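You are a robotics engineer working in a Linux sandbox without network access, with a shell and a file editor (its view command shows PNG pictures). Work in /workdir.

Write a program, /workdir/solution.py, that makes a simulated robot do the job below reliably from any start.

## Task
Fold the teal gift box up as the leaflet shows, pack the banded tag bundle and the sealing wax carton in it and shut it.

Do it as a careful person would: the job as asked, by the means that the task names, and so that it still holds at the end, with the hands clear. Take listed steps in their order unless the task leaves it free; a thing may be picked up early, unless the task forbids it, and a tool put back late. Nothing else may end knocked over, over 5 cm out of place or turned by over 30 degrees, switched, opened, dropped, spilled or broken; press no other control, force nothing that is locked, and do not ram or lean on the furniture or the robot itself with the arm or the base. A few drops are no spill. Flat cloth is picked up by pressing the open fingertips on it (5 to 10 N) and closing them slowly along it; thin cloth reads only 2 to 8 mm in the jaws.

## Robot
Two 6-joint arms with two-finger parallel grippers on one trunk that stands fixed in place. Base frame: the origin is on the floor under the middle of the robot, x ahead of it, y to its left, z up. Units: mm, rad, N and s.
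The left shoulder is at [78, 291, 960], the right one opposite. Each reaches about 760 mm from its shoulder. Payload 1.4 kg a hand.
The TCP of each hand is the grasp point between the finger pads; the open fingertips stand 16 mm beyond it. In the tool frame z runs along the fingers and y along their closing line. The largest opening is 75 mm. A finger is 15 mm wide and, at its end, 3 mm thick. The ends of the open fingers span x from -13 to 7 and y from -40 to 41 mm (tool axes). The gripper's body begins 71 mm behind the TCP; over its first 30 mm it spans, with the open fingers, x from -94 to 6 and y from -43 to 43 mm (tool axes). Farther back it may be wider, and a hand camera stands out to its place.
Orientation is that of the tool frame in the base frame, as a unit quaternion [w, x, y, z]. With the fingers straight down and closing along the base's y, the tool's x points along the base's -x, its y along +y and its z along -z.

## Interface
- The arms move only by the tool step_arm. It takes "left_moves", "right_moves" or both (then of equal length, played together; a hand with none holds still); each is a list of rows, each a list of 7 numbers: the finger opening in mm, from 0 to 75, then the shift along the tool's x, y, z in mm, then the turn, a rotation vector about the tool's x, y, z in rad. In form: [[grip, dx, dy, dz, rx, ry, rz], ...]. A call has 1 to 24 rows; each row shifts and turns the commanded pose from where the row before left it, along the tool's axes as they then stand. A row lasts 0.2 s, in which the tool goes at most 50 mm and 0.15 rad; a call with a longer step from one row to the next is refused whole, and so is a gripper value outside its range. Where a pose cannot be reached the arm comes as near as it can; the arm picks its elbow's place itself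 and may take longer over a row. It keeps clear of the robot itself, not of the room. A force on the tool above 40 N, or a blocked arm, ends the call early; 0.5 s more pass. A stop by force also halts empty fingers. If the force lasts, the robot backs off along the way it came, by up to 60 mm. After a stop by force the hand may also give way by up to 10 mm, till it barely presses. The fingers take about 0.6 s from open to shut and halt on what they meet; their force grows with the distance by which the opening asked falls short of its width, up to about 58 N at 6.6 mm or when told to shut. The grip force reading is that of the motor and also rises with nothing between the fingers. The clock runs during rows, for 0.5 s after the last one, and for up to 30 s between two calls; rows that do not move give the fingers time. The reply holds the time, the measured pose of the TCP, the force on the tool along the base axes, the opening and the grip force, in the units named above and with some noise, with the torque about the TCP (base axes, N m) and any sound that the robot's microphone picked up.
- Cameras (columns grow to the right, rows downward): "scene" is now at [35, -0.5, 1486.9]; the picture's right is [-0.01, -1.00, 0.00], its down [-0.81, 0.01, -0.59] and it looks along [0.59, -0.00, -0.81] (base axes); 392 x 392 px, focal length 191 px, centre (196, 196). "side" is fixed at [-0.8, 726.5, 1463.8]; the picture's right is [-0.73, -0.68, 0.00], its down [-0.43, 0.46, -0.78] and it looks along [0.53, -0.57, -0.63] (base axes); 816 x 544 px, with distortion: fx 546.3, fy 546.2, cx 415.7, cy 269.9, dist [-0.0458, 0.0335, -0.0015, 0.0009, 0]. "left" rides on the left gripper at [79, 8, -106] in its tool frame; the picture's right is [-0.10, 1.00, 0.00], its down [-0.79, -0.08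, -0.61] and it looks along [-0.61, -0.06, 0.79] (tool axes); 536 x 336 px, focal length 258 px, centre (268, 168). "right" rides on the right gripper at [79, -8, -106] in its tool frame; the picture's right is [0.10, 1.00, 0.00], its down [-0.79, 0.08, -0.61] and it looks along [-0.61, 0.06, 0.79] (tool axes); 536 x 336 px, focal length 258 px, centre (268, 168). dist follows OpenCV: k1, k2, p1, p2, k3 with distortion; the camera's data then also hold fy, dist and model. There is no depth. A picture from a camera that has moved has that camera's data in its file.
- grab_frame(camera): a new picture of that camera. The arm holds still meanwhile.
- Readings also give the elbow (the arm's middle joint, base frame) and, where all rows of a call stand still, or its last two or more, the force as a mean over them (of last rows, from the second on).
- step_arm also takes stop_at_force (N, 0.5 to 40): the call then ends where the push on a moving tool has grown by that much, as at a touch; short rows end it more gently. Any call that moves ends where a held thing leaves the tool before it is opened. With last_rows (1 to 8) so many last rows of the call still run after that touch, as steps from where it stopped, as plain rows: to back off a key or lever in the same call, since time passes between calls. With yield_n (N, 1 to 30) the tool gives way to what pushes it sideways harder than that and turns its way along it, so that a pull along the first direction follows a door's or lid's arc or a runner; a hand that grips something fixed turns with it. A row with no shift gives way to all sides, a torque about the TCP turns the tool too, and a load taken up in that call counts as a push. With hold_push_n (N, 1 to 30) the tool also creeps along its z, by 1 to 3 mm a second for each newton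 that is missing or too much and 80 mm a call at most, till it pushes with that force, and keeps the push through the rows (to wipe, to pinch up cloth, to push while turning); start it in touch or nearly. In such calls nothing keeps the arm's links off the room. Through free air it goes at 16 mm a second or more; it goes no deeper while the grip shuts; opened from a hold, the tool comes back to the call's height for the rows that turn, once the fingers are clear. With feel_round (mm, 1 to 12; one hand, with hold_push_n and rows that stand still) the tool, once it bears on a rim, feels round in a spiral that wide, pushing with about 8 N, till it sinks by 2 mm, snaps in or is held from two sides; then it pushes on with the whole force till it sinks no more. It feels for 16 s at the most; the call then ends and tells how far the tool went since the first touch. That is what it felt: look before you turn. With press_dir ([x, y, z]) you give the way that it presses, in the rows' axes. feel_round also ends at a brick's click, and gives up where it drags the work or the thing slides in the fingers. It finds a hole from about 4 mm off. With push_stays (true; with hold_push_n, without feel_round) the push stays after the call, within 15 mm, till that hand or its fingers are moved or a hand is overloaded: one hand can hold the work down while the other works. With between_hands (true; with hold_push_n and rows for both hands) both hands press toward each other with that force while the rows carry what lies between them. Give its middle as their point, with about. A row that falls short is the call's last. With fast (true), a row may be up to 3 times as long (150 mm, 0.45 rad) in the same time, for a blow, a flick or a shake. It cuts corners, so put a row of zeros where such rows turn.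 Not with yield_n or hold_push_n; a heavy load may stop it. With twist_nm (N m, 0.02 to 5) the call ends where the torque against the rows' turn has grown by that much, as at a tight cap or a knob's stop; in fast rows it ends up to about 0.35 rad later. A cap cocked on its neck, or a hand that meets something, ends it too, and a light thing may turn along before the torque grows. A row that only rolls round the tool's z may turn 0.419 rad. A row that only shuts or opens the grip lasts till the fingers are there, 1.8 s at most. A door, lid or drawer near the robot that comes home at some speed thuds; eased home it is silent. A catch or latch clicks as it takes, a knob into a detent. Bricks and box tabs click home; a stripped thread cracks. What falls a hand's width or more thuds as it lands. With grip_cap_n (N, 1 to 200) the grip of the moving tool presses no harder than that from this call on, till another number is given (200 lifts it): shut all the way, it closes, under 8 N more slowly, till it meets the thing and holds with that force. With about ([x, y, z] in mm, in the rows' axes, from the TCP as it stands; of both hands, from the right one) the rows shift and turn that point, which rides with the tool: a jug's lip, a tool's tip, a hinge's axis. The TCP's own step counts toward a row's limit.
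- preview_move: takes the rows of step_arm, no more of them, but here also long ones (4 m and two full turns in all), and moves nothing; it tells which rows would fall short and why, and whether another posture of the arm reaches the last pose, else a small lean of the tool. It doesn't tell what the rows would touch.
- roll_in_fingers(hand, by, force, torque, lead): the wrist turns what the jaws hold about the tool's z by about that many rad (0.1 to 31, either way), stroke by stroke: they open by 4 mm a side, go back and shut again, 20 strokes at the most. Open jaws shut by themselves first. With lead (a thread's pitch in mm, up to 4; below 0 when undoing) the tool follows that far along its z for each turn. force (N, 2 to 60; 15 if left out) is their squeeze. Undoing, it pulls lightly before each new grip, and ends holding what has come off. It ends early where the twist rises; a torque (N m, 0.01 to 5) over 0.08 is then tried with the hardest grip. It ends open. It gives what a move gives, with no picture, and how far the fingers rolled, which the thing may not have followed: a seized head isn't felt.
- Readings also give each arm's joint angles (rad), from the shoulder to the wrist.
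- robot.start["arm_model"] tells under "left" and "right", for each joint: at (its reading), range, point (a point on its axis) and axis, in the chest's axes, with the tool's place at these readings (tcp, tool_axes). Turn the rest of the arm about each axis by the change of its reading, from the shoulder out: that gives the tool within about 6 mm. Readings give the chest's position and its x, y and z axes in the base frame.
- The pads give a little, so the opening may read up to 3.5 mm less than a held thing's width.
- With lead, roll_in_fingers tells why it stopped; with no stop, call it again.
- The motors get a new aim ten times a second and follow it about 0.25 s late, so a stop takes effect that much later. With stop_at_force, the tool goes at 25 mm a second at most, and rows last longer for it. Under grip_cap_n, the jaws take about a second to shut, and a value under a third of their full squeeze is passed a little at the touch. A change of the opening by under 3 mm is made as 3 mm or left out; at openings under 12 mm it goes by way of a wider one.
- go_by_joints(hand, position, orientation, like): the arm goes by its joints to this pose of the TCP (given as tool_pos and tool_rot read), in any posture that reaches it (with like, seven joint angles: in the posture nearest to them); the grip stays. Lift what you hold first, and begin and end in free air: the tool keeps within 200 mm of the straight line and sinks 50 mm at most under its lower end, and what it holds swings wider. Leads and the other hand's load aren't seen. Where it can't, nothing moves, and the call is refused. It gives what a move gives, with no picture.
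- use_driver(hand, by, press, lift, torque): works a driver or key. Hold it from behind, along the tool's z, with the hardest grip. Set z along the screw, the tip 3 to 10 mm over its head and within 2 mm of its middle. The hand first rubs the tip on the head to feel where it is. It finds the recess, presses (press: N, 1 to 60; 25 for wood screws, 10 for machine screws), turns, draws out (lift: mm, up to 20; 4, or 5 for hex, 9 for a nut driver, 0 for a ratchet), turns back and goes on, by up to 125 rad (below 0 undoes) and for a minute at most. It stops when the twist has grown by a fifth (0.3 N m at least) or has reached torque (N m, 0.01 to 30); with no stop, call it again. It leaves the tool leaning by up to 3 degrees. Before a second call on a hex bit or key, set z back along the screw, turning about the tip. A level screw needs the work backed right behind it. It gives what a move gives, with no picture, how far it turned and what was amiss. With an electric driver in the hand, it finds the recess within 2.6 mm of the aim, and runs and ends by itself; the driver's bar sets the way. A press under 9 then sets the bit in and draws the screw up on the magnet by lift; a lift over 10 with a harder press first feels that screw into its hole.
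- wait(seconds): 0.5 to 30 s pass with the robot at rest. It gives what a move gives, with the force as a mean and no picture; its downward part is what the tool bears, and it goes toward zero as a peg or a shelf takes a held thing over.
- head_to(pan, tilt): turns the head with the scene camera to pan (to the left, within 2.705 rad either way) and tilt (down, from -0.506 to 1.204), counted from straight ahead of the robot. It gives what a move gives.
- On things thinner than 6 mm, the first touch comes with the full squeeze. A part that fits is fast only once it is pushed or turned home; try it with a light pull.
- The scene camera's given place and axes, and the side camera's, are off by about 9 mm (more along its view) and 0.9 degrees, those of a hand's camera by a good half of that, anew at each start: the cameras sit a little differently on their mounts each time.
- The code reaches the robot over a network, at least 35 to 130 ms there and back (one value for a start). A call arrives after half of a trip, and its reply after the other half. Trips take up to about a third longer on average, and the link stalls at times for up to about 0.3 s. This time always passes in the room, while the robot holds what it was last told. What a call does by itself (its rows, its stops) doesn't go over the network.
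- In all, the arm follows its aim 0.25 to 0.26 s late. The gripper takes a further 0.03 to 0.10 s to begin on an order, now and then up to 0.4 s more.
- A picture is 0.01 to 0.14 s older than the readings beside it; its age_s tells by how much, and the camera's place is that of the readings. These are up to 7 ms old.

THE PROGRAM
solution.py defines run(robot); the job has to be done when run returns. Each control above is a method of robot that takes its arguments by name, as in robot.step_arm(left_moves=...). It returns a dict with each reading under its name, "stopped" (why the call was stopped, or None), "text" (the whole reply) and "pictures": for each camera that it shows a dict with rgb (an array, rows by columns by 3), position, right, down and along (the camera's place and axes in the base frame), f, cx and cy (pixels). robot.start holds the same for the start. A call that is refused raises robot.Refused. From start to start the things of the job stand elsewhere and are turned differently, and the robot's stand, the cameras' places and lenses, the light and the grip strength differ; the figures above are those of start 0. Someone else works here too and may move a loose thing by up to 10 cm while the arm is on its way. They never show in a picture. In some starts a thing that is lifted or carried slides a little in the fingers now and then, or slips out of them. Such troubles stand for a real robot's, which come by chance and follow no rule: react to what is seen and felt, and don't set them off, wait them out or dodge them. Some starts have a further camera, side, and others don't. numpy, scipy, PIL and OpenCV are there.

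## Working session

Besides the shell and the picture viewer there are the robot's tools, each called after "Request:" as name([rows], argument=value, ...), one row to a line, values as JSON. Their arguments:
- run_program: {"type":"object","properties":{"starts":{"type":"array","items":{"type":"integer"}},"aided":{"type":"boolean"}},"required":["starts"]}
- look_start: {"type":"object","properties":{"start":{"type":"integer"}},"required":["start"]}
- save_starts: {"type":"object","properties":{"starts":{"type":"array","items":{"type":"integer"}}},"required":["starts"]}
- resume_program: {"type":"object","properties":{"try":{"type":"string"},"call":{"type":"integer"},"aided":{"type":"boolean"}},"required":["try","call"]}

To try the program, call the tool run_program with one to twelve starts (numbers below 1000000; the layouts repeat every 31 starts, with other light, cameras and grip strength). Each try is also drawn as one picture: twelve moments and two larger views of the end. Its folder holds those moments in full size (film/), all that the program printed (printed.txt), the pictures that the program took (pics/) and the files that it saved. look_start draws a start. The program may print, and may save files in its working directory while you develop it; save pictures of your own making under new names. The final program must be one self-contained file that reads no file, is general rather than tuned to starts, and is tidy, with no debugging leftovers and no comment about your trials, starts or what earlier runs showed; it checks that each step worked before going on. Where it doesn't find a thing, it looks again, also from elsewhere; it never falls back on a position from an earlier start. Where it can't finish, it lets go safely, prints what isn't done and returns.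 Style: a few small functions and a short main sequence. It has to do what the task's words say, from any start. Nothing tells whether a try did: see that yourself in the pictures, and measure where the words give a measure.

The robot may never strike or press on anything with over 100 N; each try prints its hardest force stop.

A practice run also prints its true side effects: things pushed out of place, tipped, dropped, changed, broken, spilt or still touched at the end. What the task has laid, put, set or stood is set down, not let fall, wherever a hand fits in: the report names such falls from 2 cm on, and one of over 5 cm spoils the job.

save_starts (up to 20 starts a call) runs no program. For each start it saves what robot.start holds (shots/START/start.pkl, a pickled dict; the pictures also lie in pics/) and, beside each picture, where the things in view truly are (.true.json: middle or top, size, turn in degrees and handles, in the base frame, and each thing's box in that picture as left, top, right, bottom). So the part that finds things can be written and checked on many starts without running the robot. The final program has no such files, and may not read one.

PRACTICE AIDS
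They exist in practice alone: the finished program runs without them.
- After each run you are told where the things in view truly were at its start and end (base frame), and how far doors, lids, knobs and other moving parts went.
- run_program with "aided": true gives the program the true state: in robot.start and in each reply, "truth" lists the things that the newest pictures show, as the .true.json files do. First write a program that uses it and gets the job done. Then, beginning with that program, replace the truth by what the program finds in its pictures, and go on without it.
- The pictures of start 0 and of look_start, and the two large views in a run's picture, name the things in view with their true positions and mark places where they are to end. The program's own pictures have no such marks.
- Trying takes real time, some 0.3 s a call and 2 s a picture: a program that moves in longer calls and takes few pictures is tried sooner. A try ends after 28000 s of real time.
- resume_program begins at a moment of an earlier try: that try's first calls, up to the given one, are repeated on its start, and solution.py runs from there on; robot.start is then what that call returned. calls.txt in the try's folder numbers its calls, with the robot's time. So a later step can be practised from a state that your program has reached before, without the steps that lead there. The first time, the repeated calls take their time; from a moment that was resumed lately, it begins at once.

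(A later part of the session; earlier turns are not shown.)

```bash
cd /workdir; cat src/a_geo.py src/b_box.py
```

```text
"""Fold the teal mailer box, pack the tag bundle and the wax carton in it, and shut it.

Lengths are in mm, angles in degrees unless they are joint angles or rotation vectors.
The box's frame lies on the table under the middle of its base: u (x) runs from the near
side to the far side, v (y) from the front wall to the lid, z up.
"""
from functools import lru_cache
from itertools import product

import cv2
import numpy as np
from numpy.linalg import inv, norm
from scipy.ndimage import map_coordinates
from scipy.spatial.distance import cdist

LEFT, RIGHT = 'left', 'right'
HANDS = (LEFT, RIGHT)
OTHER = {LEFT: RIGHT, RIGHT: LEFT}
TABLE = 750.


class Trouble(Exception):
    """A step that could not be done."""


# ---------------------------------------------------------------- geometry

def vec(*a):
    return np.array(a, float)


def rot(v):
    return cv2.Rodrigues(np.array(v, float))[0]


def rotvec(R):
    return cv2.Rodrigues(np.ascontiguousarray(R))[0].ravel()


def sin(a):
    return np.sin(np.radians(a))


def cos(a):
    return np.cos(np.radians(a))


def pose(p=(0, 0, 0), R=None):
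    T = np.eye(4)
    T[:3, 3] = p
    if R is not None:
        T[:3, :3] = R
    return T


def nudge(six):
    return pose(six[:3], rot(six[3:]))


def flat_pose(x, y, yaw, z=TABLE):
    return pose((x, y, z), rot((0, 0, np.radians(yaw))))


def apply(T, points):
    return np.asarray(points, float) @ T[:3, :3].T + T[:3, 3]


def leaning(lean, toward):
    """The turn that swings downward fingers by `lean` toward the heading `toward`."""
    return rot(np.radians(lean) * vec(sin(toward), -cos(toward), 0))


def hand_axes(closing, lean=0, toward=0, pitch=0):
    """Fingers down with the tool's y along the heading `closing`, pitched about that line, then leant."""
    down = rot((0, 0, np.radians(closing - 90))) @ np.diag([-1., 1, -1])
    return leaning(lean, toward) @ down @ rot((0, np.radians(pitch), 0))


# ---------------------------------------------------------------- the arms

TIP = 16.
LOW = vec(-2.583, -1.536, .035, -1.536, .035, -2.059)
HIGH = vec(3.019, 2.059, 3.054, 1.536, 3.107, 2.059)
SIDE = {LEFT: 1, RIGHT: -1}
SHOULDER = {h: vec(60, 300 * SIDE[h], 960) for h in HANDS}
LINKS = np.array([(20, 0, 0), (0, 0, 264), (-60, 0, 245), (0, 0, 73.9), (0, 0, 0), (44, 0, 166.4)])


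def chain(hand, q):
    """The place and axis of each joint, and the tool's pose."""
    axes = np.array([(0, 0, -SIDE[hand]), (0, 1, 0), (0, 1, 0), (0, 1, 0), (-SIDE[hand], 0, 0), (0, 0, -SIDE[hand])], float)
    p, R, places, lines = SHOULDER[hand], np.eye(3), [], []
    for angle, axis, link in zip(q - vec(0, 0, 0, 0, np.pi / 2, 0), axes, LINKS):
        places.append(p)
        lines.append(R @ axis)
        R = R @ rot(angle * axis)
        p = p + R @ link
    return np.array(places), np.array(lines), pose(p, R)


def forward(hand, q):
    return chain(hand, q)[2]


def backward(hand, T):
    """The joint angles for a pose of the tool."""
    w = apply(T, -LINKS[5]) - SHOULDER[hand]
    heading = np.arctan2(w[1], w[0])
    M = rot((0, 0, -heading)) @ T[:3, :3]
    pitch = np.arctan2(M[0, 2], M[2, 2]) % (2 * np.pi)
    x, z = np.hypot(w[0], w[1]) - 20 - 73.9 * np.sin(pitch), w[2] - 73.9 * np.cos(pitch)
    upper, fore = 264, np.hypot(60, 245)
    bend = np.arccos(np.clip((x * x + z * z - upper ** 2 - fore ** 2) / (2 * upper * fore), -1, 1))
    shoulder = np.arctan2(x, z) - np.arctan2(fore * np.sin(bend), upper + fore * np.cos(bend))
    elbow = bend + np.arctan2(60, 245)
    return vec(-SIDE[hand] * heading, shoulder, elbow, pitch - shoulder - elbow,
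               np.pi / 2 + SIDE[hand] * np.arcsin(np.clip(M[1, 2], -1, 1)), -SIDE[hand] * np.arctan2(M[1, 0], M[1, 1]))


def joint_room(q):
    """How far (rad) the joints are from their stops and the arm from being stretched out."""
    return min((q - LOW).min(), (HIGH - q).min(), (q[2] - .5) / 2)


def joint_torques(hand, q, point, force):
    """The torques (N m) with which a point of the tool pushes with that force."""
    places, lines, T = chain(hand, q)
    return np.cross(lines, apply(T, point) - places) @ force / 1000


def weight_torques(hand, q):
    """Roughly what the arm's weight asks of its three pitch joints (N m)."""
    places, lines, T = chain(hand, q)
    masses = [(1.2, (places[1] + places[2]) / 2), (1., (places[2] + places[3]) / 2), (.5, places[4]), (.7, apply(T, (-44, 0, -71)))]
    return vec(*[-sum(m * np.cross(lines[j], p - places[j])[2] for m, p in masses[j - 1:]) * .00981 for j in (1, 2, 3)])


@lru_cache(None)
def hand_balls(opening, coarse=False):
    """Balls (x, y, z, radius) in the tool's frame that fill the hand and its camera."""
    balls = [(x, y, -86, 17) for x in (-79, -56, -33, -10) for y in (-28, 0, 28)]
    balls += [(-44, 0, z, 33) for z in (-115, -140, -166)] + [(x, 0, -115, 9) for x in range(0, 80, 15)] + [(88, 0, -117, 22)]
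    slices = ((14, -7, 3), (8, -12, 4), (0, -18, 5), (-10, -25, 7), (-22, -33, 10), (-35, -42, 16), (-48, -52, 20), (-62, -60, 20))
    for z, rear, thick in slices[::2] if coarse else slices:
        r = thick / 2 + .5
        for x, side in product(np.linspace(rear + r, 7.5 - r, 2 if coarse else max(2, int((7 - rear) / max(thick, 6)) + 1)), (-1, 1)):
            balls.append((x, side * (opening + thick) / 2, z, r))
    return np.array(balls, float)


def moved(T, balls):
    return np.c_[apply(T, balls[:, :3]), balls[:, 3]]


def arm_balls(hand, q, opening, coarse=True):
    """Balls in the base frame that fill the whole arm: 7 for the upper arm, 9 for forearm and wrist, then the hand."""
    places, lines, T = chain(hand, q)
    along = (places[3] - places[2]) / norm(places[3] - places[2])
    elbow = places[2] + 36 * along + 50 * np.cross(along, lines[2])
    links = [(*(a + (b - a) * t), 37) for a, b in ((places[1], places[2]), (elbow, places[3])) for t in np.linspace(0, 1, 7)]
    motor = places[4] + 40 * np.cross(places[4] - places[3], lines[3]) / 73.9
    return np.vstack([links, (*places[3], 42), (*motor, 36), moved(T, hand_balls(round(opening), coarse))])


def gap(a, b):
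    return (cdist(a[:, :3], b[:, :3]) - a[:, None, 3] - b[None, :, 3]).min()


def body_room(hand, balls):
    """By how much an arm keeps more than the needed distance from the robot's platform and from itself."""
    x, y, z, r = balls[14:].T
    platform = norm(np.maximum([x - 156, abs(y) - 412, abs(z - 826) - 34], 0), axis=0) - r
    foot = np.array([(*SHOULDER[hand][:2], z, 45) for z in (880, 920, 960)])
    return min(platform.min() - 22, gap(balls[16:], np.vstack([balls[:7], foot])) - 20)


# ---------------------------------------------------------------- the blank

HALF = 1.4          # half the card's thickness
SET = .53           # the share of a fold that a crease keeps


def mirrored(outline):
    return [(-u, v) for u, v in outline][::-1]


def make_panels():
    """For each panel: its parent, a point of its crease, the crease's direction and its outline, all lying flat."""
    def both(half):
        return half + mirrored(half)
    panels = {'base': (None, None, None, both([(94, -86.6), (94, 86.6)])),
              'front': ('base', (0, -86.6), (-1, 0), both([(95, -137.6), (95, -86.6)])),
              'top': ('front', (0, -137.6), (-1, 0), both([(91.5, -144.3), (91.5, -137.6)])),
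              'inner': ('top', (0, -144.3), (-1, 0), both([(88, -192), (91, -144.3)])),
              'back': ('base', (0, 86.6), (1, 0), both([(94, 86.6), (94, 137.6)])),
              'lid': ('back', (0, 137.6), (1, 0), both([(89.6, 137.6), (89.6, 300.6)])),
              'flap': ('lid', (0, 300.6), (1, 0), both([(85, 300.6), (73, 343)]))}
    ear = [(98, 83.3), (143.3, 83.3), (143.3, 121), (133.5, 141.3), (98, 141.3)]
    wing = [(89.6, 144), (101, 148), (113, 159), (124, 175), (132.5, 192), (132.5, 277), (89.6, 294)]
    for side, s, put in (('far', 1, list), ('near', -1, mirrored)):
        panels[side] = ('base', (94 * s, 0), (0, -s), put([(94, -83.3), (145.2, -83.3), (145.2, 83.3), (94, 83.3)]))
        panels[side + ' front ear'] = (side, (0, -83.3), (-1, 0), put([(u, -v) for u, v in ear][::-1]))
        panels[side + ' back ear'] = (side, (0, 83.3), (1, 0), put(ear))
        panels[side + ' wing'] = ('lid', (89.6 * s, 0), (0, -s), put(wing))
        panels[side + ' tab'] = ('inner', (0, -192), (-1, 0), put([(35, -195), (66, -195), (67.5, -192), (33.5, -192)]))
    return panels


PANELS = make_panels()
CREASES = [name for name in PANELS if name != 'base' and 'tab' not in name]


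def panel_frames(angles):
    """For each panel the pose that takes its flat outline (at z = 0) to its place in the box's frame."""
    frames = {'base': pose((0, 0, HALF))}
    for name, (parent, point, axis, _) in PANELS.items():
        if parent:
            R, p = rot(np.radians(angles.get(name, 0)) * vec(*axis, 0)), vec(*point, 0)
            frames[name] = frames[parent] @ pose(p - R @ p, R)
    return frames


def lineage(name):
    return [] if name == 'base' else [name] + lineage(PANELS[name][0])


def rim_samples(outline, step=5):
    """Points (u, v) along an outline, each with the outline's direction there."""
    corners, samples = np.array(outline, float), []
    for a, b in zip(corners, np.roll(corners, -1, 0)):
        n = int(round(norm(b - a) / step))
        samples += [(*(a + (b - a) * (i + .5) / n), *((b - a) / norm(b - a))) for i in range(n)]
    return np.array(samples)


RIMS = {name: rim_samples(panel[3]) for name, panel in PANELS.items()}


def raised(points, z=0.):
    return np.c_[np.asarray(points, float)[:, :2], np.full(len(points), z)]


def edge_lines(outline):
    corners = np.array(outline, float)
    runs = np.roll(corners, -1, 0) - corners
    normals = np.c_[runs[:, 1], -runs[:, 0]] / norm(runs, axis=1)[:, None]
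    return normals.T, (corners * normals).sum(1)


EDGES = {name: edge_lines(panel[3]) for name, panel in PANELS.items()}


def panel_gap(balls, frames, name):
    """The distance between some balls and a panel, in the box's frame."""
    local, (normals, levels) = (balls[:, :3] - frames[name][:3, 3]) @ frames[name][:3, :3], EDGES[name]
    beside = np.maximum((local[:, :2] @ normals - levels).max(1), 0)
    return (np.hypot(beside, np.maximum(abs(local[:, 2]) - HALF, 0)) - balls[:, 3]).min()


def box_gap(balls, frames, skip=()):
    return min(panel_gap(balls, frames, name) for name in ('base', *CREASES) if name not in skip)
```

```bash
cd /workdir; cat src/c_see.py src/d_move.py
```

```text
# ---------------------------------------------------------------- seeing

def camera_pose(picture):
    return pose(picture['position'], rot(rotvec(np.array([picture['right'], picture['down'], picture['along']]).T)))


def project(picture, points):
    """Pixels of points that are given in the camera's frame."""
    return points[..., :2] / np.maximum(points[..., 2:], 5) * picture['f'] + [picture['cx'] - .5, picture['cy'] - .5]


def along_normals(image, pixels, normals, steps, outside):
    at = pixels[:, None] + steps[None, :, None] * normals[:, None]
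    return map_coordinates(image, [at[..., 1], at[..., 0]], order=1, cval=outside)


def rim_in_picture(picture, points, directions):
    """Pixels of rim points, the rim's normals there, and how a shift of a point moves it along its normal."""
    pixels = project(picture, points)
    run = project(picture, points + directions) - pixels
    normals = np.c_[-run[:, 1], run[:, 0]] / (norm(run, axis=1)[:, None] + 1e-9)
    depth = np.maximum(points[:, 2:], 5)
    return pixels, normals, np.c_[normals, -(normals * points[:, :2]).sum(1)[:, None] / depth] * picture['f'] / depth


def robust_step(J, offsets, prior, pull, scale):
    """One Gauss-Newton step that heeds outliers little; gives the step and its information matrix."""
    step = np.zeros(J.shape[1])
    for _ in range(4):
        weights = 1 / (1 + ((offsets - J @ step) / scale) ** 2) / (2 * scale) ** 2
        information = J.T @ (J * weights[:, None]) + prior
        step = np.linalg.solve(information, J.T @ (weights * offsets) - pull)
    return step, information


FINGER = np.array([(7.4, 56.8, -42.5), (7.4, 51.9, -30.5), (7.4, 46.7, -18.5), (7.4, 43.4, -6.5), (7.4, 41.6, 5.5), (7.4, 40, 13.5),
                   (7.4, 37.5, 13.5), (-3.5, 37.5, 13.5), (-11.2, 37.5, 5.5), (-20.4, 37.5, -6.5), (-28, 37.5, -18.5),
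                   (-35.9, 37.5, -30.5), (-44.5, 37.5, -42.5)])


def find_mount(picture, hand):
    """Where a hand's camera truly sits on the tool, from the outline of the open fingers in its picture."""
    s = SIDE[hand]
    T = inv(pose((79.3, 7.3 * s, -106.2), rot(rotvec(np.array([[-.098 * s, -.788, -.608], [.995, -.077 * s, -.06 * s], [0, -.611, .792]])))))
    points, directions = [], []
    for side in (-1, 1):
        for a, b in zip(FINGER[:-1] * (1, side, 1), FINGER[1:] * (1, side, 1)):
            n = max(2, int(norm(b - a) / 2.5))
            points += [a + (b - a) * (i + .5) / n for i in range(n)]
            directions += [(b - a) * side / norm(b - a)] * n
    green = cv2.GaussianBlur(picture['rgb'][..., 1].astype(np.float32), (0, 0), .7)
    prior, total = np.diag(vec(5, 5, 5, .008, .008, .008) ** -2), np.zeros(6)
    for reach in (24, 20, 14, 10, 7, 5, 3, 3):
        X = apply(T, points)
        pixels, normals, G = rim_in_picture(picture, X, directions @ T[:3, :3].T)
        steps = np.arange(-reach - 1, reach + 1.1, .25)
        shade = along_normals(green, pixels, normals, steps, np.nan)
        rise = np.nan_to_num(shade[:, 8:] - shade[:, :-8])
        contrast = rise / (np.nan_to_num(shade[:, :-8]) + 30)
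        rise *= abs(np.arange(rise.shape[1]) - contrast.argmax(1)[:, None]) <= 8
        weights = np.maximum(rise - .5 * rise.max(1)[:, None], 0) + 1e-9
        offsets, ok = weights @ steps[4:-4] / weights.sum(1), contrast.max(1) > .2
        step, _ = robust_step(np.c_[G, np.cross(X, G)][ok], offsets[ok], prior, prior @ total, max(reach / 4, .6))
        total += step
        T = nudge(step) @ T
    return inv(T)


def tealness(rgb):
    r, g, b = cv2.split(cv2.GaussianBlur(rgb.astype(np.float32), (0, 0), .6))
    return (np.minimum(g, 1.15 * b) - r) / (g + 25)


def silhouette(picture, T, angles, hidden):
    """The box's outer rim as a camera sees it (T: box to camera): points, directions and panel names."""
    height, width = hidden.shape
    body, points, directions, names = np.zeros_like(hidden), [], [], []
    for name, frame in panel_frames(angles).items():
        M, rim = T @ frame, RIMS[name]
        face = np.sign(-M[:3, 3] @ M[:3, 2])
        for z in (-HALF, HALF):
            X = apply(M, raised(np.r_[PANELS[name][3], rim[:, :2]], z))
            if (X[:, 2] > 15).sum() > 2:
                cv2.fillConvexPoly(body, cv2.convexHull(np.round(project(picture, X[X[:, 2] > 15]) * 16).astype(np.int32)), 1, 8, 4)
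        points.append(apply(M, raised(rim, face * HALF)))
        directions.append(face * rim[:, 2:] @ M[:3, :2].T)
        names += [name] * len(rim)
    points, directions = np.vstack(points), np.vstack(directions)
    pixels, normals, _ = rim_in_picture(picture, points, directions)
    ok = (points[:, 2] > 20) & (pixels > 2).all(1) & (pixels < (width - 3, height - 3)).all(1)
    for px, mm in ((1.5, 3), (2.5, 6)):
        beyond = pixels + normals * (px + mm * picture['f'] / np.maximum(points[:, 2:], 20))
        column, row = np.clip(np.round(beyond), 0, (width - 1, height - 1)).astype(int).T
        ok &= (body[row, column] == 0) & (hidden[row, column] == 0)
    return points[ok], directions[ok], np.array(names)[ok]


def teal_ends(picture, pixels, normals, reach):
    """How far along each normal the teal ends against a bright ground; nan where it does not."""
    if 'teal' not in picture:
        picture.update(teal=tealness(picture['rgb']), light=picture['rgb'].max(2).astype(np.float32))
    steps = np.arange(-reach - 4, reach + 4.1, .5)
    teal = along_normals(picture['teal'], pixels, normals, steps, np.nan)
    light = along_normals(picture['light'], pixels, normals, steps, 0)
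    within, level, a, b = teal[:, 2:-13], .4 * teal[:, 2:-13], teal[:, 7:-8], teal[:, 8:-7]
    hit = (within > .15) & (a >= level) & (b < level) & (teal[:, 15:] < .02) & (light[:, 15:] > .75 * light[:, 2:-13])
    offsets = np.where(hit, steps[7:-8] + .5 * (a - level) / np.where(hit, a - b, 1), np.inf)
    offsets = offsets[np.arange(len(offsets)), abs(offsets).argmin(1)]
    return np.where(np.isfinite(offsets), offsets, np.nan)


class Belief:
    """A Kalman filter over the errors of both arms and of the scene camera, the box's place and its creases' angles."""
    ARM = {LEFT: 0, RIGHT: 21}
    SCENE, PLACE, ANGLE = 42, 48, 51

    def __init__(self, mounts):
        arm = [.035] * 6 + [.003, .003, .008] + [2] * 3 + [.015] * 3 + [3] * 3 + [.008] * 3
        spread = vec(*arm, *arm, 7, 7, 12, .015, .015, .015, 100, 100, 30, *[.3] * len(CREASES))
        self.x, self.P, self.mounts = np.zeros(len(spread)), np.diag(spread ** 2), mounts

    def errors(self, hand, x=None):
        """An arm's joint offsets, sag, tool error and base error."""
        e = (self.x if x is None else x)[self.ARM[hand]:]
        return e[:6], e[6:9], nudge(e[9:15]), pose(SHOULDER[hand]) @ nudge(e[15:21]) @ pose(-SHOULDER[hand])

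    def tool(self, hand, q, x=None):
        """Where the tool truly is at these joint readings."""
        offsets, sag, tool, base = self.errors(hand, x)
        return base @ forward(hand, q + offsets + np.r_[0, sag * weight_torques(hand, q), 0, 0]) @ tool

    def joints(self, hand, T):
        """The joint readings at which the tool truly has that pose."""
        offsets, sag, tool, base = self.errors(hand)
        q = backward(hand, inv(base) @ T @ inv(tool)) - offsets
        return q - np.r_[0, sag * weight_torques(hand, q), 0, 0]

    def camera(self, picture, x=None):
        x = self.x if x is None else x
        if picture['name'] == 'scene':
            return camera_pose(picture) @ nudge(x[self.SCENE:self.PLACE])
        return self.tool(picture['name'], picture['joints'], x) @ self.mounts[picture['name']]

    def box(self, x=None):
        return flat_pose(*(self.x if x is None else x)[self.PLACE:self.ANGLE])

    def angles(self, x=None):
        return dict(zip(CREASES, (self.x if x is None else x)[self.ANGLE:]))

    def assume(self, index, value, spread):
        self.P[index, :] = self.P[:, index] = 0
        self.x[index], self.P[index, index] = value, spread ** 2

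    def expect(self, name, angle, spread):
        self.assume(self.ANGLE + CREASES.index(name), angle, spread)

    def unsettle(self, shift, turn):
        """The box may have moved by about so much."""
        place = np.arange(self.PLACE, self.ANGLE)
        self.P[place, place] += vec(shift, shift, turn) ** 2

    def view(self, picture, x):
        """The box's pose in the camera's frame; x ends with a small jitter of this one picture."""
        ahead = pose((0, 0, 145))
        return ahead @ nudge(x[-6:]) @ inv(ahead) @ inv(self.camera(picture, x)) @ self.box(x)

    def slopes(self, picture, x, X, G, names):
        """How each entry of x moves the rim points X along their normals."""
        T, J = self.view(picture, x), np.zeros((len(X), len(x)))
        first, count = (self.SCENE, 6) if picture['name'] == 'scene' else (self.ARM[picture['name']], 21)
        twist = np.c_[G, np.cross(X, G)]
        for i in (*range(first, first + count), *range(self.PLACE, self.ANGLE), *range(len(x) - 6, len(x))):
            D = self.view(picture, x + 1e-4 * (np.arange(len(x)) == i)) @ inv(T)
            J[:, i] = twist @ vec(*D[:3, 3], D[2, 1], D[0, 2], D[1, 0]) / 1e-4
        frames = panel_frames(self.angles(x))
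        for i, name in enumerate(CREASES):
            M, (_, point, axis, _) = T @ frames[name], PANELS[name]
            carried = np.isin(names, [other for other in PANELS if name in lineage(other)])
            J[:, self.ANGLE + i] = np.radians(np.cross(M[:3, :2] @ axis, X - apply(M, (*point, 0))) * G).sum(1) * carried
        return J

    def fit(self, picture, hidden):
        """Fits the box's rim to a picture. Gives the new state, its covariance, and the counts of rim points met and in view."""
        n = len(self.x)
        start = np.r_[self.x, np.zeros(6)]
        spread = np.diag(np.r_[np.zeros(n), vec(.4, .4, .4, .002, .002, .002) ** 2])
        spread[:n, :n] = self.P
        x, prior, reach = start, inv(spread), None
        for _ in range(14):
            X, directions, names = silhouette(picture, self.view(picture, x), self.angles(x), hidden)
            if len(X) < 10:
                return self.x, self.P, 0, len(X)
            pixels, normals, G = rim_in_picture(picture, X, directions)
            J = self.slopes(picture, x, X, G, names)
            reach = max(reach * .7, 3) if reach else np.clip(3 * np.percentile(np.sqrt((J @ spread * J).sum(1)), 90), 9, 60)
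            offsets = teal_ends(picture, pixels, normals, int(reach))
            ok = np.isfinite(offsets)
            step, information = robust_step(J[ok], offsets[ok], prior, prior @ (x - start), max(reach / 4, .7))
            x = x + step
            if reach == 3 and abs(J @ step).max() < .5:
                break
        return x[:n], inv(information)[:n, :n], int((abs(offsets - J @ step)[ok] < 1.2).sum()), len(X)


# ---------------------------------------------------------------- moving

STICTION = vec(4, 10, 8, 6, 6, 5) / 1000        # rad by which each joint trails its aim
STIFFNESS = vec(80, 80, 80, 10, 10, 10)         # N m per rad
FINGERTIPS = (0, 0, TIP)
APART = 45                                      # mm that the arms keep between them


class Aim:
    """A point of the tool at a place, with the tool's axes, its opening and the force it pushes with; `pace` is in mm a row."""

    def __init__(self, place, axes, opening=None, point=FINGERTIPS, push=(0, 0, 0), pace=40):
        self.place, self.axes, self.opening = vec(*place), axes, opening
        self.point, self.push, self.pace = vec(*point), vec(*push), pace

    def tool(self):
        return pose(self.place - self.axes @ self.point, self.axes)

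    def balls(self, coarse=False):
        return moved(self.tool(), hand_balls(round(self.opening), coarse))

    def but(self, **changes):
        return Aim(**{**vars(self), **changes})

    def shifted(self, *by):
        return self.but(place=self.place + by)

    def seen_from(self, frame):
        return self.but(place=apply(frame, self.place), axes=frame[:3, :3] @ self.axes, push=frame[:3, :3] @ self.push)


class Arm:
    """Turns wanted joint angles into rows, allowing for the joints' friction and give."""

    def __init__(self, hand):
        self.hand, self.slack, self.bias = hand, np.zeros(6), np.zeros(6)

    def read(self, reply):
        w, *axis = vec(*reply[self.hand + '_tool_rot'])
        turn = 2 * np.arctan2(norm(axis), w) * vec(*axis) / max(norm(axis), 1e-9)
        self.measured = pose(reply[self.hand + '_tool_pos'], rot(turn))
        self.q, self.width = backward(self.hand, self.measured), reply[self.hand + '_gripper_width']

    def start_afresh(self):
        self.wanted, self.command, self.push = self.q, self.measured, np.zeros(3)

    def command_for(self, q, point, push):
        self.slack = np.clip(self.slack + (q - self.wanted) / .002, -1, 1)
        self.wanted, self.push = q, push
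        return forward(self.hand, q + STICTION * self.slack + self.bias + joint_torques(self.hand, q, point, push) / STIFFNESS)

    def rows_needed(self, command, speed):
        D = inv(self.command) @ command
        return int(max(norm(D[:3, 3]) / 49, norm(rotvec(D[:3, :3])) / .148) / speed) + 1

    def rows_to(self, command, count):
        rows = []
        for left in range(count, 0, -1):
            D = inv(self.command) @ command
            row = np.r_[np.round(D[:3, 3] / left, 1), np.round(rotvec(D[:3, :3]) / left, 3)]
            self.command = self.command @ nudge(row)
            rows.append([float(self.opening), *map(float, row)])
        return rows


class Rig:
    """The robot, with what is known of it and of the box."""

    def __init__(self, robot):
        self.robot, self.arms = robot, {h: Arm(h) for h in HANDS}
        pictures = robot.start['pictures']
        self.take(robot.start)
        for arm in self.arms.values():
            arm.start_afresh()
            arm.opening = 75
        self.given_mounts = {h: inv(self.arms[h].measured) @ camera_pose(pictures[h]) for h in HANDS}
        self.belief = Belief({h: find_mount(pictures[h], h) for h in HANDS})

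    def take(self, reply):
        self.reply = reply
        for arm in self.arms.values():
            arm.read(reply)

    def tool(self, hand):
        return self.belief.tool(hand, self.arms[hand].q)

    def aimed(self, hand):
        return self.belief.tool(hand, self.arms[hand].wanted)

    def play(self, path, speed=1, **options):
        """Runs a list of {hand: (joints, opening, point, push)}; tells whether every row was done."""
        rows = {h: [] for h in path[0]}
        for moment in path:
            commands = {}
            for h, (q, opening, point, push) in moment.items():
                self.arms[h].opening = opening
                commands[h] = self.arms[h].command_for(q, point, push)
            count = max(self.arms[h].rows_needed(commands[h], speed) for h in rows)
            for h in rows:
                rows[h] += self.arms[h].rows_to(commands[h], count)
        if speed > 1:
            options['fast'] = True
        for i in range(0, len(next(iter(rows.values()))), 24):
            self.take(self.robot.step_arm(**{h + '_moves': r[i:i + 24] for h, r in rows.items()}, **options))
            short = [h for h in rows if self.reply['stopped'] or any(key.startswith(h + ' hand') for key in self.reply)]
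            if short:
                for h in short if i + 24 >= len(rows[short[0]]) else rows:
                    self.arms[h].start_afresh()
                return False
        return True

    def go(self, ways, frame=None, **options):
        """Takes each hand straight through its list of aims, both in step. Aims are in the box's frame unless another is given."""
        frame = self.belief.box() if frame is None else frame
        now = {h: (self.aimed(h), self.arms[h].push, self.arms[h].opening) for h in ways}
        path = []
        for k in range(max(map(len, ways.values()))):
            legs, count = {}, 1
            for h, way in ways.items():
                aim, (T, push, opening) = way[min(k, len(way) - 1)].seen_from(frame), now[h]
                start, turn = apply(T, aim.point), rotvec(aim.axes @ T[:3, :3].T)
                count = max(count, norm(aim.place - start) / aim.pace, norm(aim.tool()[:3, 3] - T[:3, 3]) / 40,
                            norm(turn) / min(.12, aim.pace / 250), norm(aim.push - push) / 6)
                legs[h] = (aim, start, T[:3, :3], turn, push)
                now[h] = (aim.tool(), aim.push, opening if aim.opening is None else aim.opening)
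            for t in np.linspace(0, 1, int(np.ceil(count - 1e-3)) + 1)[1:]:
                path.append({h: (self.belief.joints(h, aim.but(place=start + t * (aim.place - start), axes=rot(t * turn) @ R).tool()),
                                 now[h][2], aim.point, push + t * (aim.push - push))
                             for h, (aim, start, R, turn, push) in legs.items()})
        return self.play(path, **options)

    def settle(self, hand):
        """Learns from a rest in free air by how much the arm misses its aim."""
        arm = self.arms[hand]
        arm.bias = np.clip(arm.bias + .5 * (arm.wanted - arm.q), -.012, .012)

    def reachable_above(self, hand, T, height):
        """Joint angles with the fingertips above those of T, leant outward as far as the wrist needs."""
        tips = apply(T, FINGERTIPS)
        tips[2] = max(tips[2], TABLE + height)
        out = tips - SHOULDER[hand]
        heading, best = np.degrees(np.arctan2(out[1], out[0])), None
        for lean in (*range(0, 61, 5), *range(-5, -31, -5)):
            q = self.belief.joints(hand, Aim(tips, leaning(lean, heading) @ T[:3, :3]).tool())
            if best is None or joint_room(q) > joint_room(best):
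                best = q
            if joint_room(q) > .06:
                break
        return best

    def between(self, hand, start, goal):
        """Joint angles from one posture to another, never lower than the line between both ends."""
        ends = [apply(forward(hand, q), FINGERTIPS) for q in (start, goal)]
        way = []
        for t in np.linspace(0, 1, int(max(abs(goal - start).max() / .2, norm(ends[1] - ends[0]) / 50)) + 2)[1:]:
            q = start + t * (goal - start)
            T = forward(hand, q)
            sunk = (1 - t) * ends[0][2] + t * ends[1][2] - apply(T, FINGERTIPS)[2]
            higher = backward(hand, pose((0, 0, sunk)) @ T)
            way.append(higher if sunk > 1 and joint_room(higher) > .02 else q)
        return way

    def commanded_balls(self, hand):
        arm = self.arms[hand]
        return arm_balls(hand, backward(hand, arm.command), arm.opening)

    def route(self, hand, goal, opening):
        """A way to those joint angles that keeps clear of the robot, the other arm and the box."""
        start, other = self.arms[hand].wanted, self.commanded_balls(OTHER[hand])
        frames, to_box, best = panel_frames(self.belief.angles()), inv(self.belief.box()), (-np.inf, None)

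        def room(q):
            balls, own = arm_balls(hand, q, opening), moved(to_box @ self.belief.tool(hand, q), hand_balls(round(opening), True))
            return min(body_room(hand, balls), gap(balls, other) - APART, box_gap(own, frames) - 8)

        def aside(q, swing, up):
            return self.reachable_above(hand, pose((0, 0, up)) @ self.belief.tool(hand, q - vec(swing, 0, 0, 0, 0, 0)), 0)

        enough = min(room(start), room(goal), 0) - 1
        for swing, up in ((0, 0), (.25, 0), (0, 80), (.5, 40), (.25, 150), (.8, 100), (.5, 220)):
            stops = [start, aside(start, swing, up), aside(goal, swing, up), goal] if swing or up else [start, goal]
            way = [q for a, b in zip(stops, stops[1:]) for q in self.between(hand, a, b)]
            least = min(map(room, way))
            if least > best[0] and min(map(joint_room, way)) > -.02:
                best = (least, way)
            if best[0] > enough:
                break
        return best[1] or [goal]

    def rise(self, hand, height):
        """Lifts a hand straight up if its fingertips are lower than that."""
        if apply(self.aimed(hand), FINGERTIPS)[2] < TABLE + height - 3:
            T = self.belief.tool(hand, self.reachable_above(hand, self.aimed(hand), height))
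            self.go({hand: [Aim(apply(T, FINGERTIPS), T[:3, :3])]}, pose())

    def travel(self, hand, aim, height=80, frame=None):
        """Takes a hand over the top of the box to rest above an aim."""
        frame = self.belief.box() if frame is None else frame
        self.rise(hand, min(height, 80))
        opening = self.arms[hand].opening if aim.opening is None else aim.opening
        way = self.route(hand, self.reachable_above(hand, frame @ aim.tool(), height), opening)
        done = self.play([{hand: (q, opening, FINGERTIPS, np.zeros(3))} for q in way + way[-1:]], 2)
        if done:
            self.settle(hand)
        return done

    def park(self, *hands):
        for h in hands:
            self.travel(h, Aim((290, 470 * SIDE[h], TABLE + 190), hand_axes(90 + 35 * SIDE[h], 20, 35 * SIDE[h])), 190, pose())

    def picture(self, camera):
        picture = dict(self.robot.grab_frame(camera=camera)['pictures'][camera], name=camera)
        if camera in HANDS:
            picture['joints'] = backward(camera, camera_pose(picture) @ inv(self.given_mounts[camera]))
        picture['arms'] = {h: (arm.q, arm.width) for h, arm in self.arms.items()}
        return picture

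    def arms_in(self, picture):
        """Which pixels of a picture the robot's own arms may cover."""
        hidden, to_camera = np.zeros(picture['rgb'].shape[:2], np.uint8), inv(self.belief.camera(picture))
        for h, (q, width) in picture['arms'].items():
            balls = moved(to_camera @ self.belief.tool(h, q) @ inv(forward(h, q)), arm_balls(h, q, width, False))
            for ball in balls[balls[:, 2] > 50 + balls[:, 3]]:
                radius = (ball[3] + (1 if h == picture['name'] else 8)) * picture['f'] * norm(ball[:3]) / ball[2] ** 2
                cv2.circle(hidden, tuple(int(v) for v in project(picture, ball[:3])), int(radius) + 1, 1, -1)
        return hidden

    def look(self, camera, picture=None):
        """Updates the belief from one picture; tells whether the box was seen as believed."""
        picture = picture or self.picture(camera)
        x, P, met, seen = self.belief.fit(picture, self.arms_in(picture))
        self.last_fit = (picture, met, seen)
        if met < max(12, .4 * seen):
            return False
        self.belief.x, self.belief.P = x, P
        return True
```

```bash
cd /workdir; cat dev/devrig.py dev/ops0.py dev/ops1.py dev/x1.py dev/b.sh
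```

```text
import os, pickle, time
def fmt(v,n=1): return '['+' '.join(f'{x:.{n}f}' for x in v)+']'
SHORT={'left side':'near','right side':'far','front wall':'front','wall top':'top','inner wall':'inner','back wall':'back','lid':'lid','lid flap':'flap',
 'left front ear':'near front ear','right front ear':'far front ear','left back ear':'near back ear','right back ear':'far back ear','left lid wing':'near wing','right lid wing':'far wing'}
ABB={n:(''.join(w[0] for w in n.split()) if ' ' in n else n) for n in CREASES}
def variant(): return int(os.getcwd().split('start')[-1].split('_')[0])//31
def draw(belief,c,k=1):
    im=cv2.resize(c['rgb'][...,::-1],None,fx=k,fy=k,interpolation=cv2.INTER_CUBIC); T=inv(belief.camera(c))@belief.box()
    for n,F in panel_frames(belief.angles()).items():
        Q=apply(T@F,raised(PANELS[n][3]))
        for a,b in zip(Q,np.roll(Q,1,0)):
            if min(a[2],b[2])>10: cv2.line(im,*[tuple(int(v) for v in np.clip(((project(c,x)+.5)*k-.5)*16,-1e6,1e6)) for x in(a,b)],(0,0,255),1,cv2.LINE_AA,4)
    return im
class Spy:
    def __init__(s,robot): s.r=robot; s.n=0; s.truth={}; s.start=robot.start; s.Refused=robot.Refused; s.log=[]; s.note(robot.start); s.t=robot.start.get('time',0)
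    def note(s,r):
        s.fresh=set()
        for t in r.get('truth') or []: n=t['name'].replace('teal gift box ',''); s.truth[SHORT.get(n,n)]=t; s.fresh.add(SHORT.get(n,n))
        s.t=r.get('time',getattr(s,'t',0))
    def __getattr__(s,name):
        def call(**kw):
            r=getattr(s.r,name)(**kw); s.n+=1; s.note(r)
            s.log.append((s.n,name,{k:v for k,v in r.items() if k not in('pictures','text')}))
            for k,v in r.items():
                if (k=='stopped' or k.startswith(('left hand','right hand')) or 'sound' in k or 'hear' in k) and v: print(f'   !{s.n} {k[:5]}: {str(v)[:95]}')
            return r
        return call
    def angles(s): return {n:t['now'] for n,t in s.truth.items() if 'now' in t}
    def place(s): t=s.truth['teal gift box']; return vec(*t['centre'][:2],t['yaw'])
class Dev(Rig):
    AID=True
    def __init__(s,robot,state=None):
        robot=Spy(robot); s.shown={}
        if state:
            d=pickle.load(open(state,'rb')); s.robot=robot; robot.n=d.pop('n'); robot.truth={**d.pop('truth'),**robot.truth}
            arms=d.pop('arms'); b=d.pop('belief'); s.__dict__.update(d)
            s.arms={h:Arm(h) for h in HANDS}; s.belief=Belief(b['mounts']); s.belief.__dict__.update(b)
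            for h in HANDS: s.arms[h].__dict__.update(arms[h])
        else: Rig.__init__(s,robot)
    def mark(s,name=''):
        d={k:v for k,v in vars(s).items() if k not in('robot','last_fit')}
        d.update(n=s.robot.n,truth=s.robot.truth,arms={h:vars(a) for h,a in s.arms.items()},belief=vars(s.belief))
        pickle.dump(d,open(f'state{s.robot.n}.pkl','wb')); print('MARK',s.robot.n,name)
    def aid(s):
        b=s.belief
        for n,a in s.robot.angles().items():
            if n in s.robot.fresh: b.expect(n,a,.3)
        if 'teal gift box' in s.robot.fresh:
            b.unsettle(20,10); H=np.eye(len(b.x))[b.PLACE:b.ANGLE]; K=b.P@H.T@inv(H@b.P@H.T+np.diag([.5,.5,.35])**2)
            b.x=b.x+K@(s.robot.place()-H@b.x); b.P=b.P-K@H@b.P
    def look(s,camera,picture=None):
        picture=picture or s.picture(camera)
        if s.AID: s.aid()
        pickle.dump(dict(picture={k:v for k,v in picture.items() if k not in('teal','light')},belief=vars(s.belief),truth=s.robot.truth,fresh=s.robot.fresh),open(f'look{s.robot.n:03d}.pkl','wb'))
        before=apply(inv(s.belief.box())@s.tool(camera),FINGERTIPS) if camera in HANDS else s.belief.x[48:51].copy()
        ok=Rig.look(s,camera,picture)
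        after=apply(inv(s.belief.box())@s.tool(camera),FINGERTIPS) if camera in HANDS else s.belief.x[48:51]
        if s.VERB or not ok: print(f'  {s.robot.n} look {camera[0]} {s.last_fit[1]}/{s.last_fit[2]} {"" if ok else "BAD"} d{fmt(after-before)}')
        cv2.imwrite(f'fit{s.robot.n:03d}.png',draw(s.belief,picture))
        return ok
    VERB=False
    def changes(s):
        out=[f'{ABB[n]}={a:.0f}' for n,a in s.robot.angles().items() if abs(a-s.shown.get(n,0))>1.5]
        s.shown.update({n:a for n,a in s.robot.angles().items() if abs(a-s.shown.get(n,0))>1.5})
        if 'teal gift box' in s.robot.truth and (abs(s.robot.place()-s.shown.get('box',0))>(2,2,1)).any(): s.shown['box']=s.robot.place(); out.append('box'+fmt(s.shown['box'],0))
        return ' '.join(out)
    def go(s,ways,frame=None,tag=None,**kw):
        F=s.belief.box() if frame is None else frame
        r=Rig.go(s,ways,frame,**kw)
        if tag is not None:
            print(f'{s.robot.n} {s.robot.t:.0f}s {tag}',*[f"{h[0]} e{fmt(apply(inv(F)@s.tool(h),w[-1].point)-w[-1].place,0)} g{s.arms[h].width:.0f}" for h,w in ways.items()],s.changes())
        return r
    def play(s,path,speed=1,**kw):
        for h in path[0]:
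            m=min(joint_room(p[h][0]) for p in path)
            if m<0.0: print('   UNREACHABLE',h,round(m,2),fmt(min((p[h][0] for p in path),key=joint_room),2))
        return Rig.play(s,path,speed,**kw)
    def say(s,*a): print(s.robot.n,f'{s.robot.t:.0f}s',*a,s.changes())
STATE=None
def run(robot):
    g=Dev(robot,STATE); t=time.time()
    try: main(g)
    finally: pickle.dump(g.robot.log,open('log.pkl','wb')); print('real',round(time.time()-t))

def heading_of(g,hand,place):
    d=vec(*place[:2])-apply(inv(g.belief.box()),SHOULDER[hand])[:2]
    return np.degrees(np.arctan2(d[1],d[0]))
def natural(g,hand,place,lean=0,roll=0,**kw):
    h=heading_of(g,hand,place); return Aim(place,hand_axes(h+90+roll,lean,h),**kw)
def commanded(g,hand,aim,box=None):
    aim=aim.seen_from(g.belief.box() if box is None else box); q=g.belief.joints(hand,aim.tool())
    return q,q+joint_torques(hand,q,aim.point,aim.push)/STIFFNESS
def room(g,hand,aims,box=None):
    """rad; body distance counted at 200 mm a rad"""
    r=9
    for a in aims:
        q,c=commanded(g,hand,a,box); r=min(r,joint_room(q),joint_room(c))
        if r<0: return r
        r=min(r,.05+body_room(hand,arm_balls(hand,c,a.opening or 0))/200)
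    return r
def least_lean(g,hand,place,roll=0,need=.12,start=0,**kw):
    for l in range(start,66,5):
        a=natural(g,hand,place,l,roll,**kw)
        if room(g,hand,[a])>need: break
    return a
def err(g):
    t=g.robot.angles(); b=g.belief.angles()
    return ' '.join(f'{ABB[n]}:{b[n]:.0f}/{t[n]:.0f}' for n in t if abs(b[n]-t[n])>2.5)
def begin(g):
    b=g.belief
    g.park(*HANDS); pic=g.picture('scene')
    for i,(v,s) in enumerate(zip(g.robot.place()+(4,-3,1),(15,15,3))): b.assume(48+i,v,s)
    g.look('scene',pic)
def calibrate(g,hand):
    spots={LEFT:[((-20,60,110),0,0),((0,210,90),-50,10),((20,-60,70),50,25),((70,0,50),-70,0),((-90,-20,50),60,0)],
           RIGHT:[((-40,-130,110),0,0),((30,-120,60),60,10),((-90,-80,50),-60,10)]}[hand]
    for place,roll,lean in spots:
        a=least_lean(g,hand,place,roll,start=lean,opening=75)
        g.travel(hand,a,place[2]); g.look(hand)
FLAT={'far':((94,0),0,51.2),'near':((-94,0),180,51.2),'inner':((0,-144.3),-90,47.7),'far wing':((89.6,235),0,42.9),'near wing':((-89.6,235),180,42.9),'flap':((0,300.6),90,42.4)}
PAR=dict(t0=-5,t1=18,P1=24,cap1=14,P2=15,cap2=4)
def lift_aims(name,angle,along,tilt,pitch,flip):
    origin,out,L=FLAT[name]; F=flat_pose(*origin,out,0); e=L*cos(angle)+HALF*sin(angle); dz=7.5*abs(sin(pitch))
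    s=-1 if flip else 1; flat=angle<4.5; press=PAR['P1' if flat else 'P2']; t0=PAR['t0'] if flat else -2
    if flat: tilt=min(tilt,PAR['t1'])
    a=min(71-e,36)
    def at(z,lean,opening,push=0,pace=40,order=None):
        return Aim((-a-3,along,z+dz),hand_axes(180*flip,lean,0,pitch*s),opening if order is None else order,(0,-s*(opening/2+3),TIP),(0,0,-push),pace).seen_from(F)
    def width(t):
        k=(L*sin(angle)+a*sin(t))/L
        return a*cos(t)+(L*np.sqrt(1-k*k) if k<.72 else 3)
    w0=min(75,a+e+5); w1=width(tilt)
    return dict(above=at(max(25,L*sin(angle)+12),0,w0),land=[at(10,t0/2,w0),at(2,t0,w0,6,5),at(2,t0,w0,press)],
        fold=[at(2,t0+.15*i,w0-(w0-a-e)*i/7,press,order=0) for i in range(1,8)]+[at(2.5,t,a+e+(w1-a-e)*k,press,20,0) for t,k in((tilt/2,.3),(tilt,1))],
        free=lambda w:[at(2.5,tilt*(1-k/2),w+(75-w)*k,press*(1-k/2)) for k in(.25,.5,.75,1)]+[at(8,tilt/3,75),at(12,0,75)],flat=flat,w1=w1)
def best_lift(g,hand,name,angle,alongs=(0,),tilts=(48,44,40,35,30,25,20),need=.05):
    for tilt in (PAR['t1'],) if angle<4.5 else tilts:
        c=[]
        for along,pitch,flip in product(alongs,(0,10,-10,20,-20,30,-30),(0,1)):
            A=lift_aims(name,angle,along,tilt,pitch,flip); r=room(g,hand,[A['fold'][-1],A['above'],A['land'][-1]])
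            if r>need: c.append((min(r,.15)-abs(pitch)*.003-abs(along)*.0002+.03*(abs(g.arms[hand].q-commanded(g,hand,A['above'])[0]).max()<.5),along,tilt,pitch,flip))
        if c: return max(c)[1:]
def lift(g,hand,name,alongs=(0,)):
    b=g.belief
    def now(): return b.angles()[name]+(b.angles()['top'] if name=='inner' else 0)
    plan=best_lift(g,hand,name,now(),alongs)
    if plan is None: print('no plan',name); return False
    A=lift_aims(name,now(),*plan)
    if abs(g.arms[hand].q-commanded(g,hand,A['above'])[0]).max()>.3:
        g.travel(hand,A['above']); g.go({hand:[A['above']]}); g.look(hand); A=lift_aims(name,now(),*plan)
    g.go({hand:A['land']})
    end=A['fold'][-1]; hold=12 if now()>25 or A['w1']<35 else 0
    g.go({hand:A['fold']+[end.shifted(0,0,.3*(i%2)) for i in range(hold)]},grip_cap_n=PAR['cap1' if A['flat'] else 'cap2']); w=g.arms[hand].width
    t=g.robot.angles().get(name,0); f=g.reply[hand+'_wrist_force'][2]
    g.go({hand:A['free'](w)},grip_cap_n=200)
    b.expect(name,min(68,now()*1.5+12),12); b.unsettle(3,1.5); g.look(hand); g.say(name,plan,f'g{w:.0f}/{A["w1"]:.0f} F{f:.0f} max{t:.0f}')
    return True

def touching(name,angles,spot,axes,opening=0,floor=4,point=FINGERTIPS):
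    """the aim at which the hand just touches the panel's outer face near spot"""
    frames=panel_frames(angles); F=frames[name]; out=-F[:3,2]; back=vec(out[0],out[1],max(out[2],1e-6)); back/=norm(back)
    p=apply(F,(*spot,0)); p[2]=max(p[2],floor); aim=Aim(p+back*60,axes,opening,point)
    b=aim.balls(); d=60.
    for _ in range(25):
        m=panel_gap(b,frames,name)
        if m<.2 or d<-15: break
        d-=m; b[:,:3]-=back*m
    return aim.but(place=p+back*d),out,back
def push_way(name,angles,spot,axes,stops,lever,k):
    way=[]; rest=angles[name]
    for i,a in enumerate(stops):
        aim,out,back=touching(name,{**angles,name:a},spot,axes)
        if i==0: way.append(aim.but(place=aim.place+back*12))
        way.append(aim.but(push=-out*k*max(0,min(a-rest,.47*a))/lever,pace=12))
    return way
def orientations(g,hand,place,rolls=(-90,-60,-30,0,30,60,90),leans=(0,15,30,45),sides=(0,)):
    h=heading_of(g,hand,place)
    return [((r,l,s),hand_axes(h+90+r,l,h+s)) for r in rolls for l in leans for s in (sides if l else (0,))]
def arm_of(g,hand,aim): return arm_balls(hand,commanded(g,hand,aim)[1],aim.opening)
def plan_push(g,hand,name,spot,stops,lever,k,holds):
    ang=g.belief.angles(); other=OTHER[hand]; P=[]; H=[]
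    carried=[n for n in PANELS if name in lineage(n)]
    few=[stops[0],stops[len(stops)//2],stops[-1]]; frames=[panel_frames({**ang,name:s}) for s in few]; spots=[apply(F[name],(*spot,0)) for F in frames]
    for key,axes in orientations(g,hand,spots[1],sides=(-50,0,50)):
        if room(g,hand,[Aim(spots[1],axes)])<.05: continue
        w=push_way(name,ang,spot,axes,few,lever,k); r=room(g,hand,w)
        if r<.05: continue
        c=min(box_gap(a.balls(),F,carried) for a,F in zip(w[1:],frames))
        stand=np.mean([norm(a.place-p) for a,p in zip(w[1:],spots)])
        P.append((min(r,.2)*30+min(c,8)-stand*.5-key[1]*.05,key,axes,w,r,c,stand))
    for place in holds:
        for key,axes in orientations(g,other,place,rolls=(-60,0,60),leans=(0,10,20,30,40,50)):
            a=Aim((*place,4),axes,0,push=(0,0,-18)); r=room(g,other,[a,a.shifted(0,0,70).but(push=(0,0,0))])
            if r<.05: continue
            c=min(box_gap(a.balls(True),F,('base','front','back')) for F in frames)
            H.append((min(r,.15)*30+min(c,10)-key[1]*.08-norm(place)*.03,key,a,r,c))
    P=sorted(P,key=lambda x:-x[0])[:15]; H=sorted(H,key=lambda x:-x[0])[:60]; best=None
    PB=[np.vstack([arm_of(g,hand,a) for a in (p[3][0].shifted(0,0,60),*p[3][1:])]) for p in P]
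    for h in H:
        hb=arm_of(g,other,h[2])
        for p,pb in zip(P,PB):
            G=gap(hb,pb); s=p[0]+h[0]+min(G-60,0)*.5
            if best is None or s>best[0]: best=(s,p,h,G)
    s,p,h,G=best
    print(f'plan {name} {hand[0]} {p[1]} r{p[4]:.2f} c{p[5]:.0f} st{p[6]:.0f} | hold {fmt(h[2].place[:2],0)} {h[1]} r{h[3]:.2f} c{h[4]:.0f} | gap {G:.0f}')
    return p[2],h[2]
def hold(g,hand,aim,height=80):
    g.travel(hand,aim,height); g.go({hand:[aim.but(push=(0,0,0)).shifted(0,0,3),aim]})
HOLDS=[(u,v) for u in(-45,0,45) for v in(-40,0,40)]
def do_push(g,hand,name,spot,stops,lever,k,holds=HOLDS,stage=False):
    other=OTHER[hand]; b=g.belief
    stops=[b.angles()[name]]+[s for s in stops if s>b.angles()[name]+5]
    axes,h=plan_push(g,hand,name,spot,stops,lever,k,holds)
    w=push_way(name,b.angles(),spot,axes,stops,lever,k)
    g.rise(other,80)
    if gap(g.commanded_balls(other),arm_of(g,hand,w[0].shifted(0,0,60)))<APART: g.park(other)
    g.travel(hand,w[0].but(opening=0)); hold(g,other,h); b.unsettle(2,1); g.look(hand)
    w=push_way(name,b.angles(),spot,axes,stops,lever,k)
    g.go({hand:w[:2]})
    if stage:
        for a,s in zip(w[2:],stops[1:]):
            g.go({hand:[a]},tag=f'{s} ff{fmt(a.push)}')
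    else: g.go({hand:w[2:]},tag=name)
    g.go({hand:[w[-1]]*6},tag='held')
    g.go({hand:[a.but(push=(0,0,0),pace=25) for a in w[:0:-2]]+[w[0]]},tag='back')
    b.expect(name,SET*stops[-1],10); g.rise(hand,80); b.unsettle(2,1); g.look(hand); g.say()
def main(g):
    b=g.belief
    PAR.update([{},dict(cap2=6,P2=17),dict(t1=24,cap1=11,P1=22,cap2=2.5,P2=13)][variant()%3])
    begin(g); calibrate(g,RIGHT); g.park(RIGHT); calibrate(g,LEFT); g.mark()
    for name,alongs in(('far',(0,-40,40)),('near',(0,-40,40)),('far wing',(0,)),('near wing',(0,))):
        for k in range(4):
            if b.angles()[name]>58 or not lift(g,LEFT,name,alongs): break
        g.mark()
#!/bin/bash
cd /workdir; cat src/[a-y]_*.py dev/devrig.py "$@" > solution.py; python3 -m py_compile solution.py && echo built
```

View /workdir/start0/pics/000_side.png

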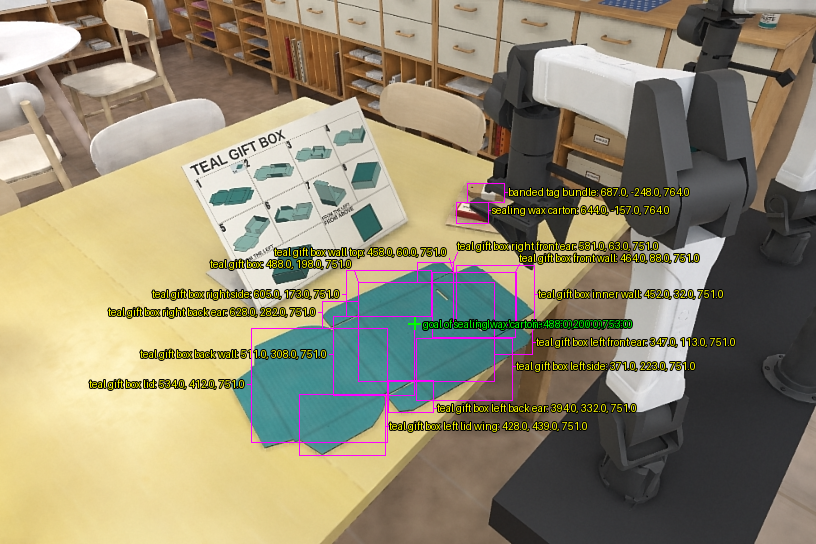

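```bash
cd /workdir; ls runs/021_start12 runs/021_start12/film runs/021_start12/pics | head -120; cat runs/021_start12/printed.txt; ls v
```

```text
runs/021_start12:
calls.txt
film
film.png
fit003.png
fit005.png
fit007.png
fit009.png
fit013.png
fit015.png
fit017.png
fit019.png
fit021.png
fit025.png
fit029.png
fit033.png
fit037.png
fit041.png
fit045.png
fit049.png
fit053.png
fit057.png
fit061.png
fit065.png
fit069.png
fit073.png
fit077.png
fit081.png
fit085.png
log.pkl
look003.pkl
look005.pkl
look007.pkl
look009.pkl
look013.pkl
look015.pkl
look017.pkl
look019.pkl
look021.pkl
look025.pkl
look029.pkl
look033.pkl
look037.pkl
look041.pkl
look045.pkl
look049.pkl
look053.pkl
look057.pkl
look061.pkl
look065.pkl
look069.pkl
look073.pkl
look077.pkl
look081.pkl
look085.pkl
pics
printed.txt
solution.py
state21.pkl
state41.pkl
state65.pkl
state85.pkl

runs/021_start12/film:
00_0s.png
01_9s.png
02_24s.png
03_37s.png
04_51s.png
05_62s.png
06_84s.png
07_96s.png
08_115s.png
09_129s.png
10_146s.png
11_158s.png

runs/021_start12/pics:
000_left.json
000_left.png
000_right.json
000_right.png
000_scene.json
000_scene.png
000_side.json
000_side.png
003_scene.json
003_scene.png
005_right.json
005_right.png
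008_right.json
008_right.png
010_right.json
010_right.png
015_left.json
015_left.png
017_left.json
017_left.png
020_left.json
020_left.png
022_left.json
022_left.png
025_left.json
025_left.png
029_left.json
029_left.png
035_left.json
035_left.png
040_left.json
040_left.png
046_left.json
046_left.png
051_left.json
051_left.png
056_left.json
056_left.png
061_left.json
061_left.png
066_left.json
066_left.png
MARK 21 
29 43s far (0, 18, 0, 1) g39/70 F17 max6 far=6 box[426 179 8]
   !31 stopp: stopped in row 19 (left hand): the arm was blocked (hand on something outside); the commanded p
33 54s far (0, 48, 0, 1) g0/60 F1 max6 far=4
37 62s far (0, 18, 0, 1) g24/69 F17 max3 box[413 180 8]
   !39 stopp: stopped in row 19 (left hand): the arm was blocked (hand on something outside); the commanded p
41 72s far (0, 48, 0, 1) g13/61 F1 max7 far=6
MARK 41 
49 86s near (40, 18, 0, 1) g48/70 F19 max23 near=5 box[410 181 8]
57 99s near (0, 48, 20, 1) g19/61 F7 max7 near=7
61 108s near (0, 48, 20, 1) g14/60 F8 max8 
65 117s near (0, 48, 20, 1) g7/60 F6 max7 
MARK 65 
73 131s far wing (0, 18, 0, 1) g47/69 F13 max26 fw=9 box[407 179 9]
77 140s far wing (0, 48, 0, 1) g28/52 F10 max9 box[399 177 11]
81 149s far wing (0, 48, 0, 1) g28/52 F10 max10 box[390 175 12]
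85 158s far wing (0, 48, 0, 1) g28/51 F9 max12 fw=12 box[381 171 14]
MARK 85 
no plan near wing
MARK 85 
real 716
a.png
avg.npy
b.png
blank.png
cal.pkl
lay0.png
lay1.png
layouts.pkl
leaf.png
scenes0.png
scenes1.png
```

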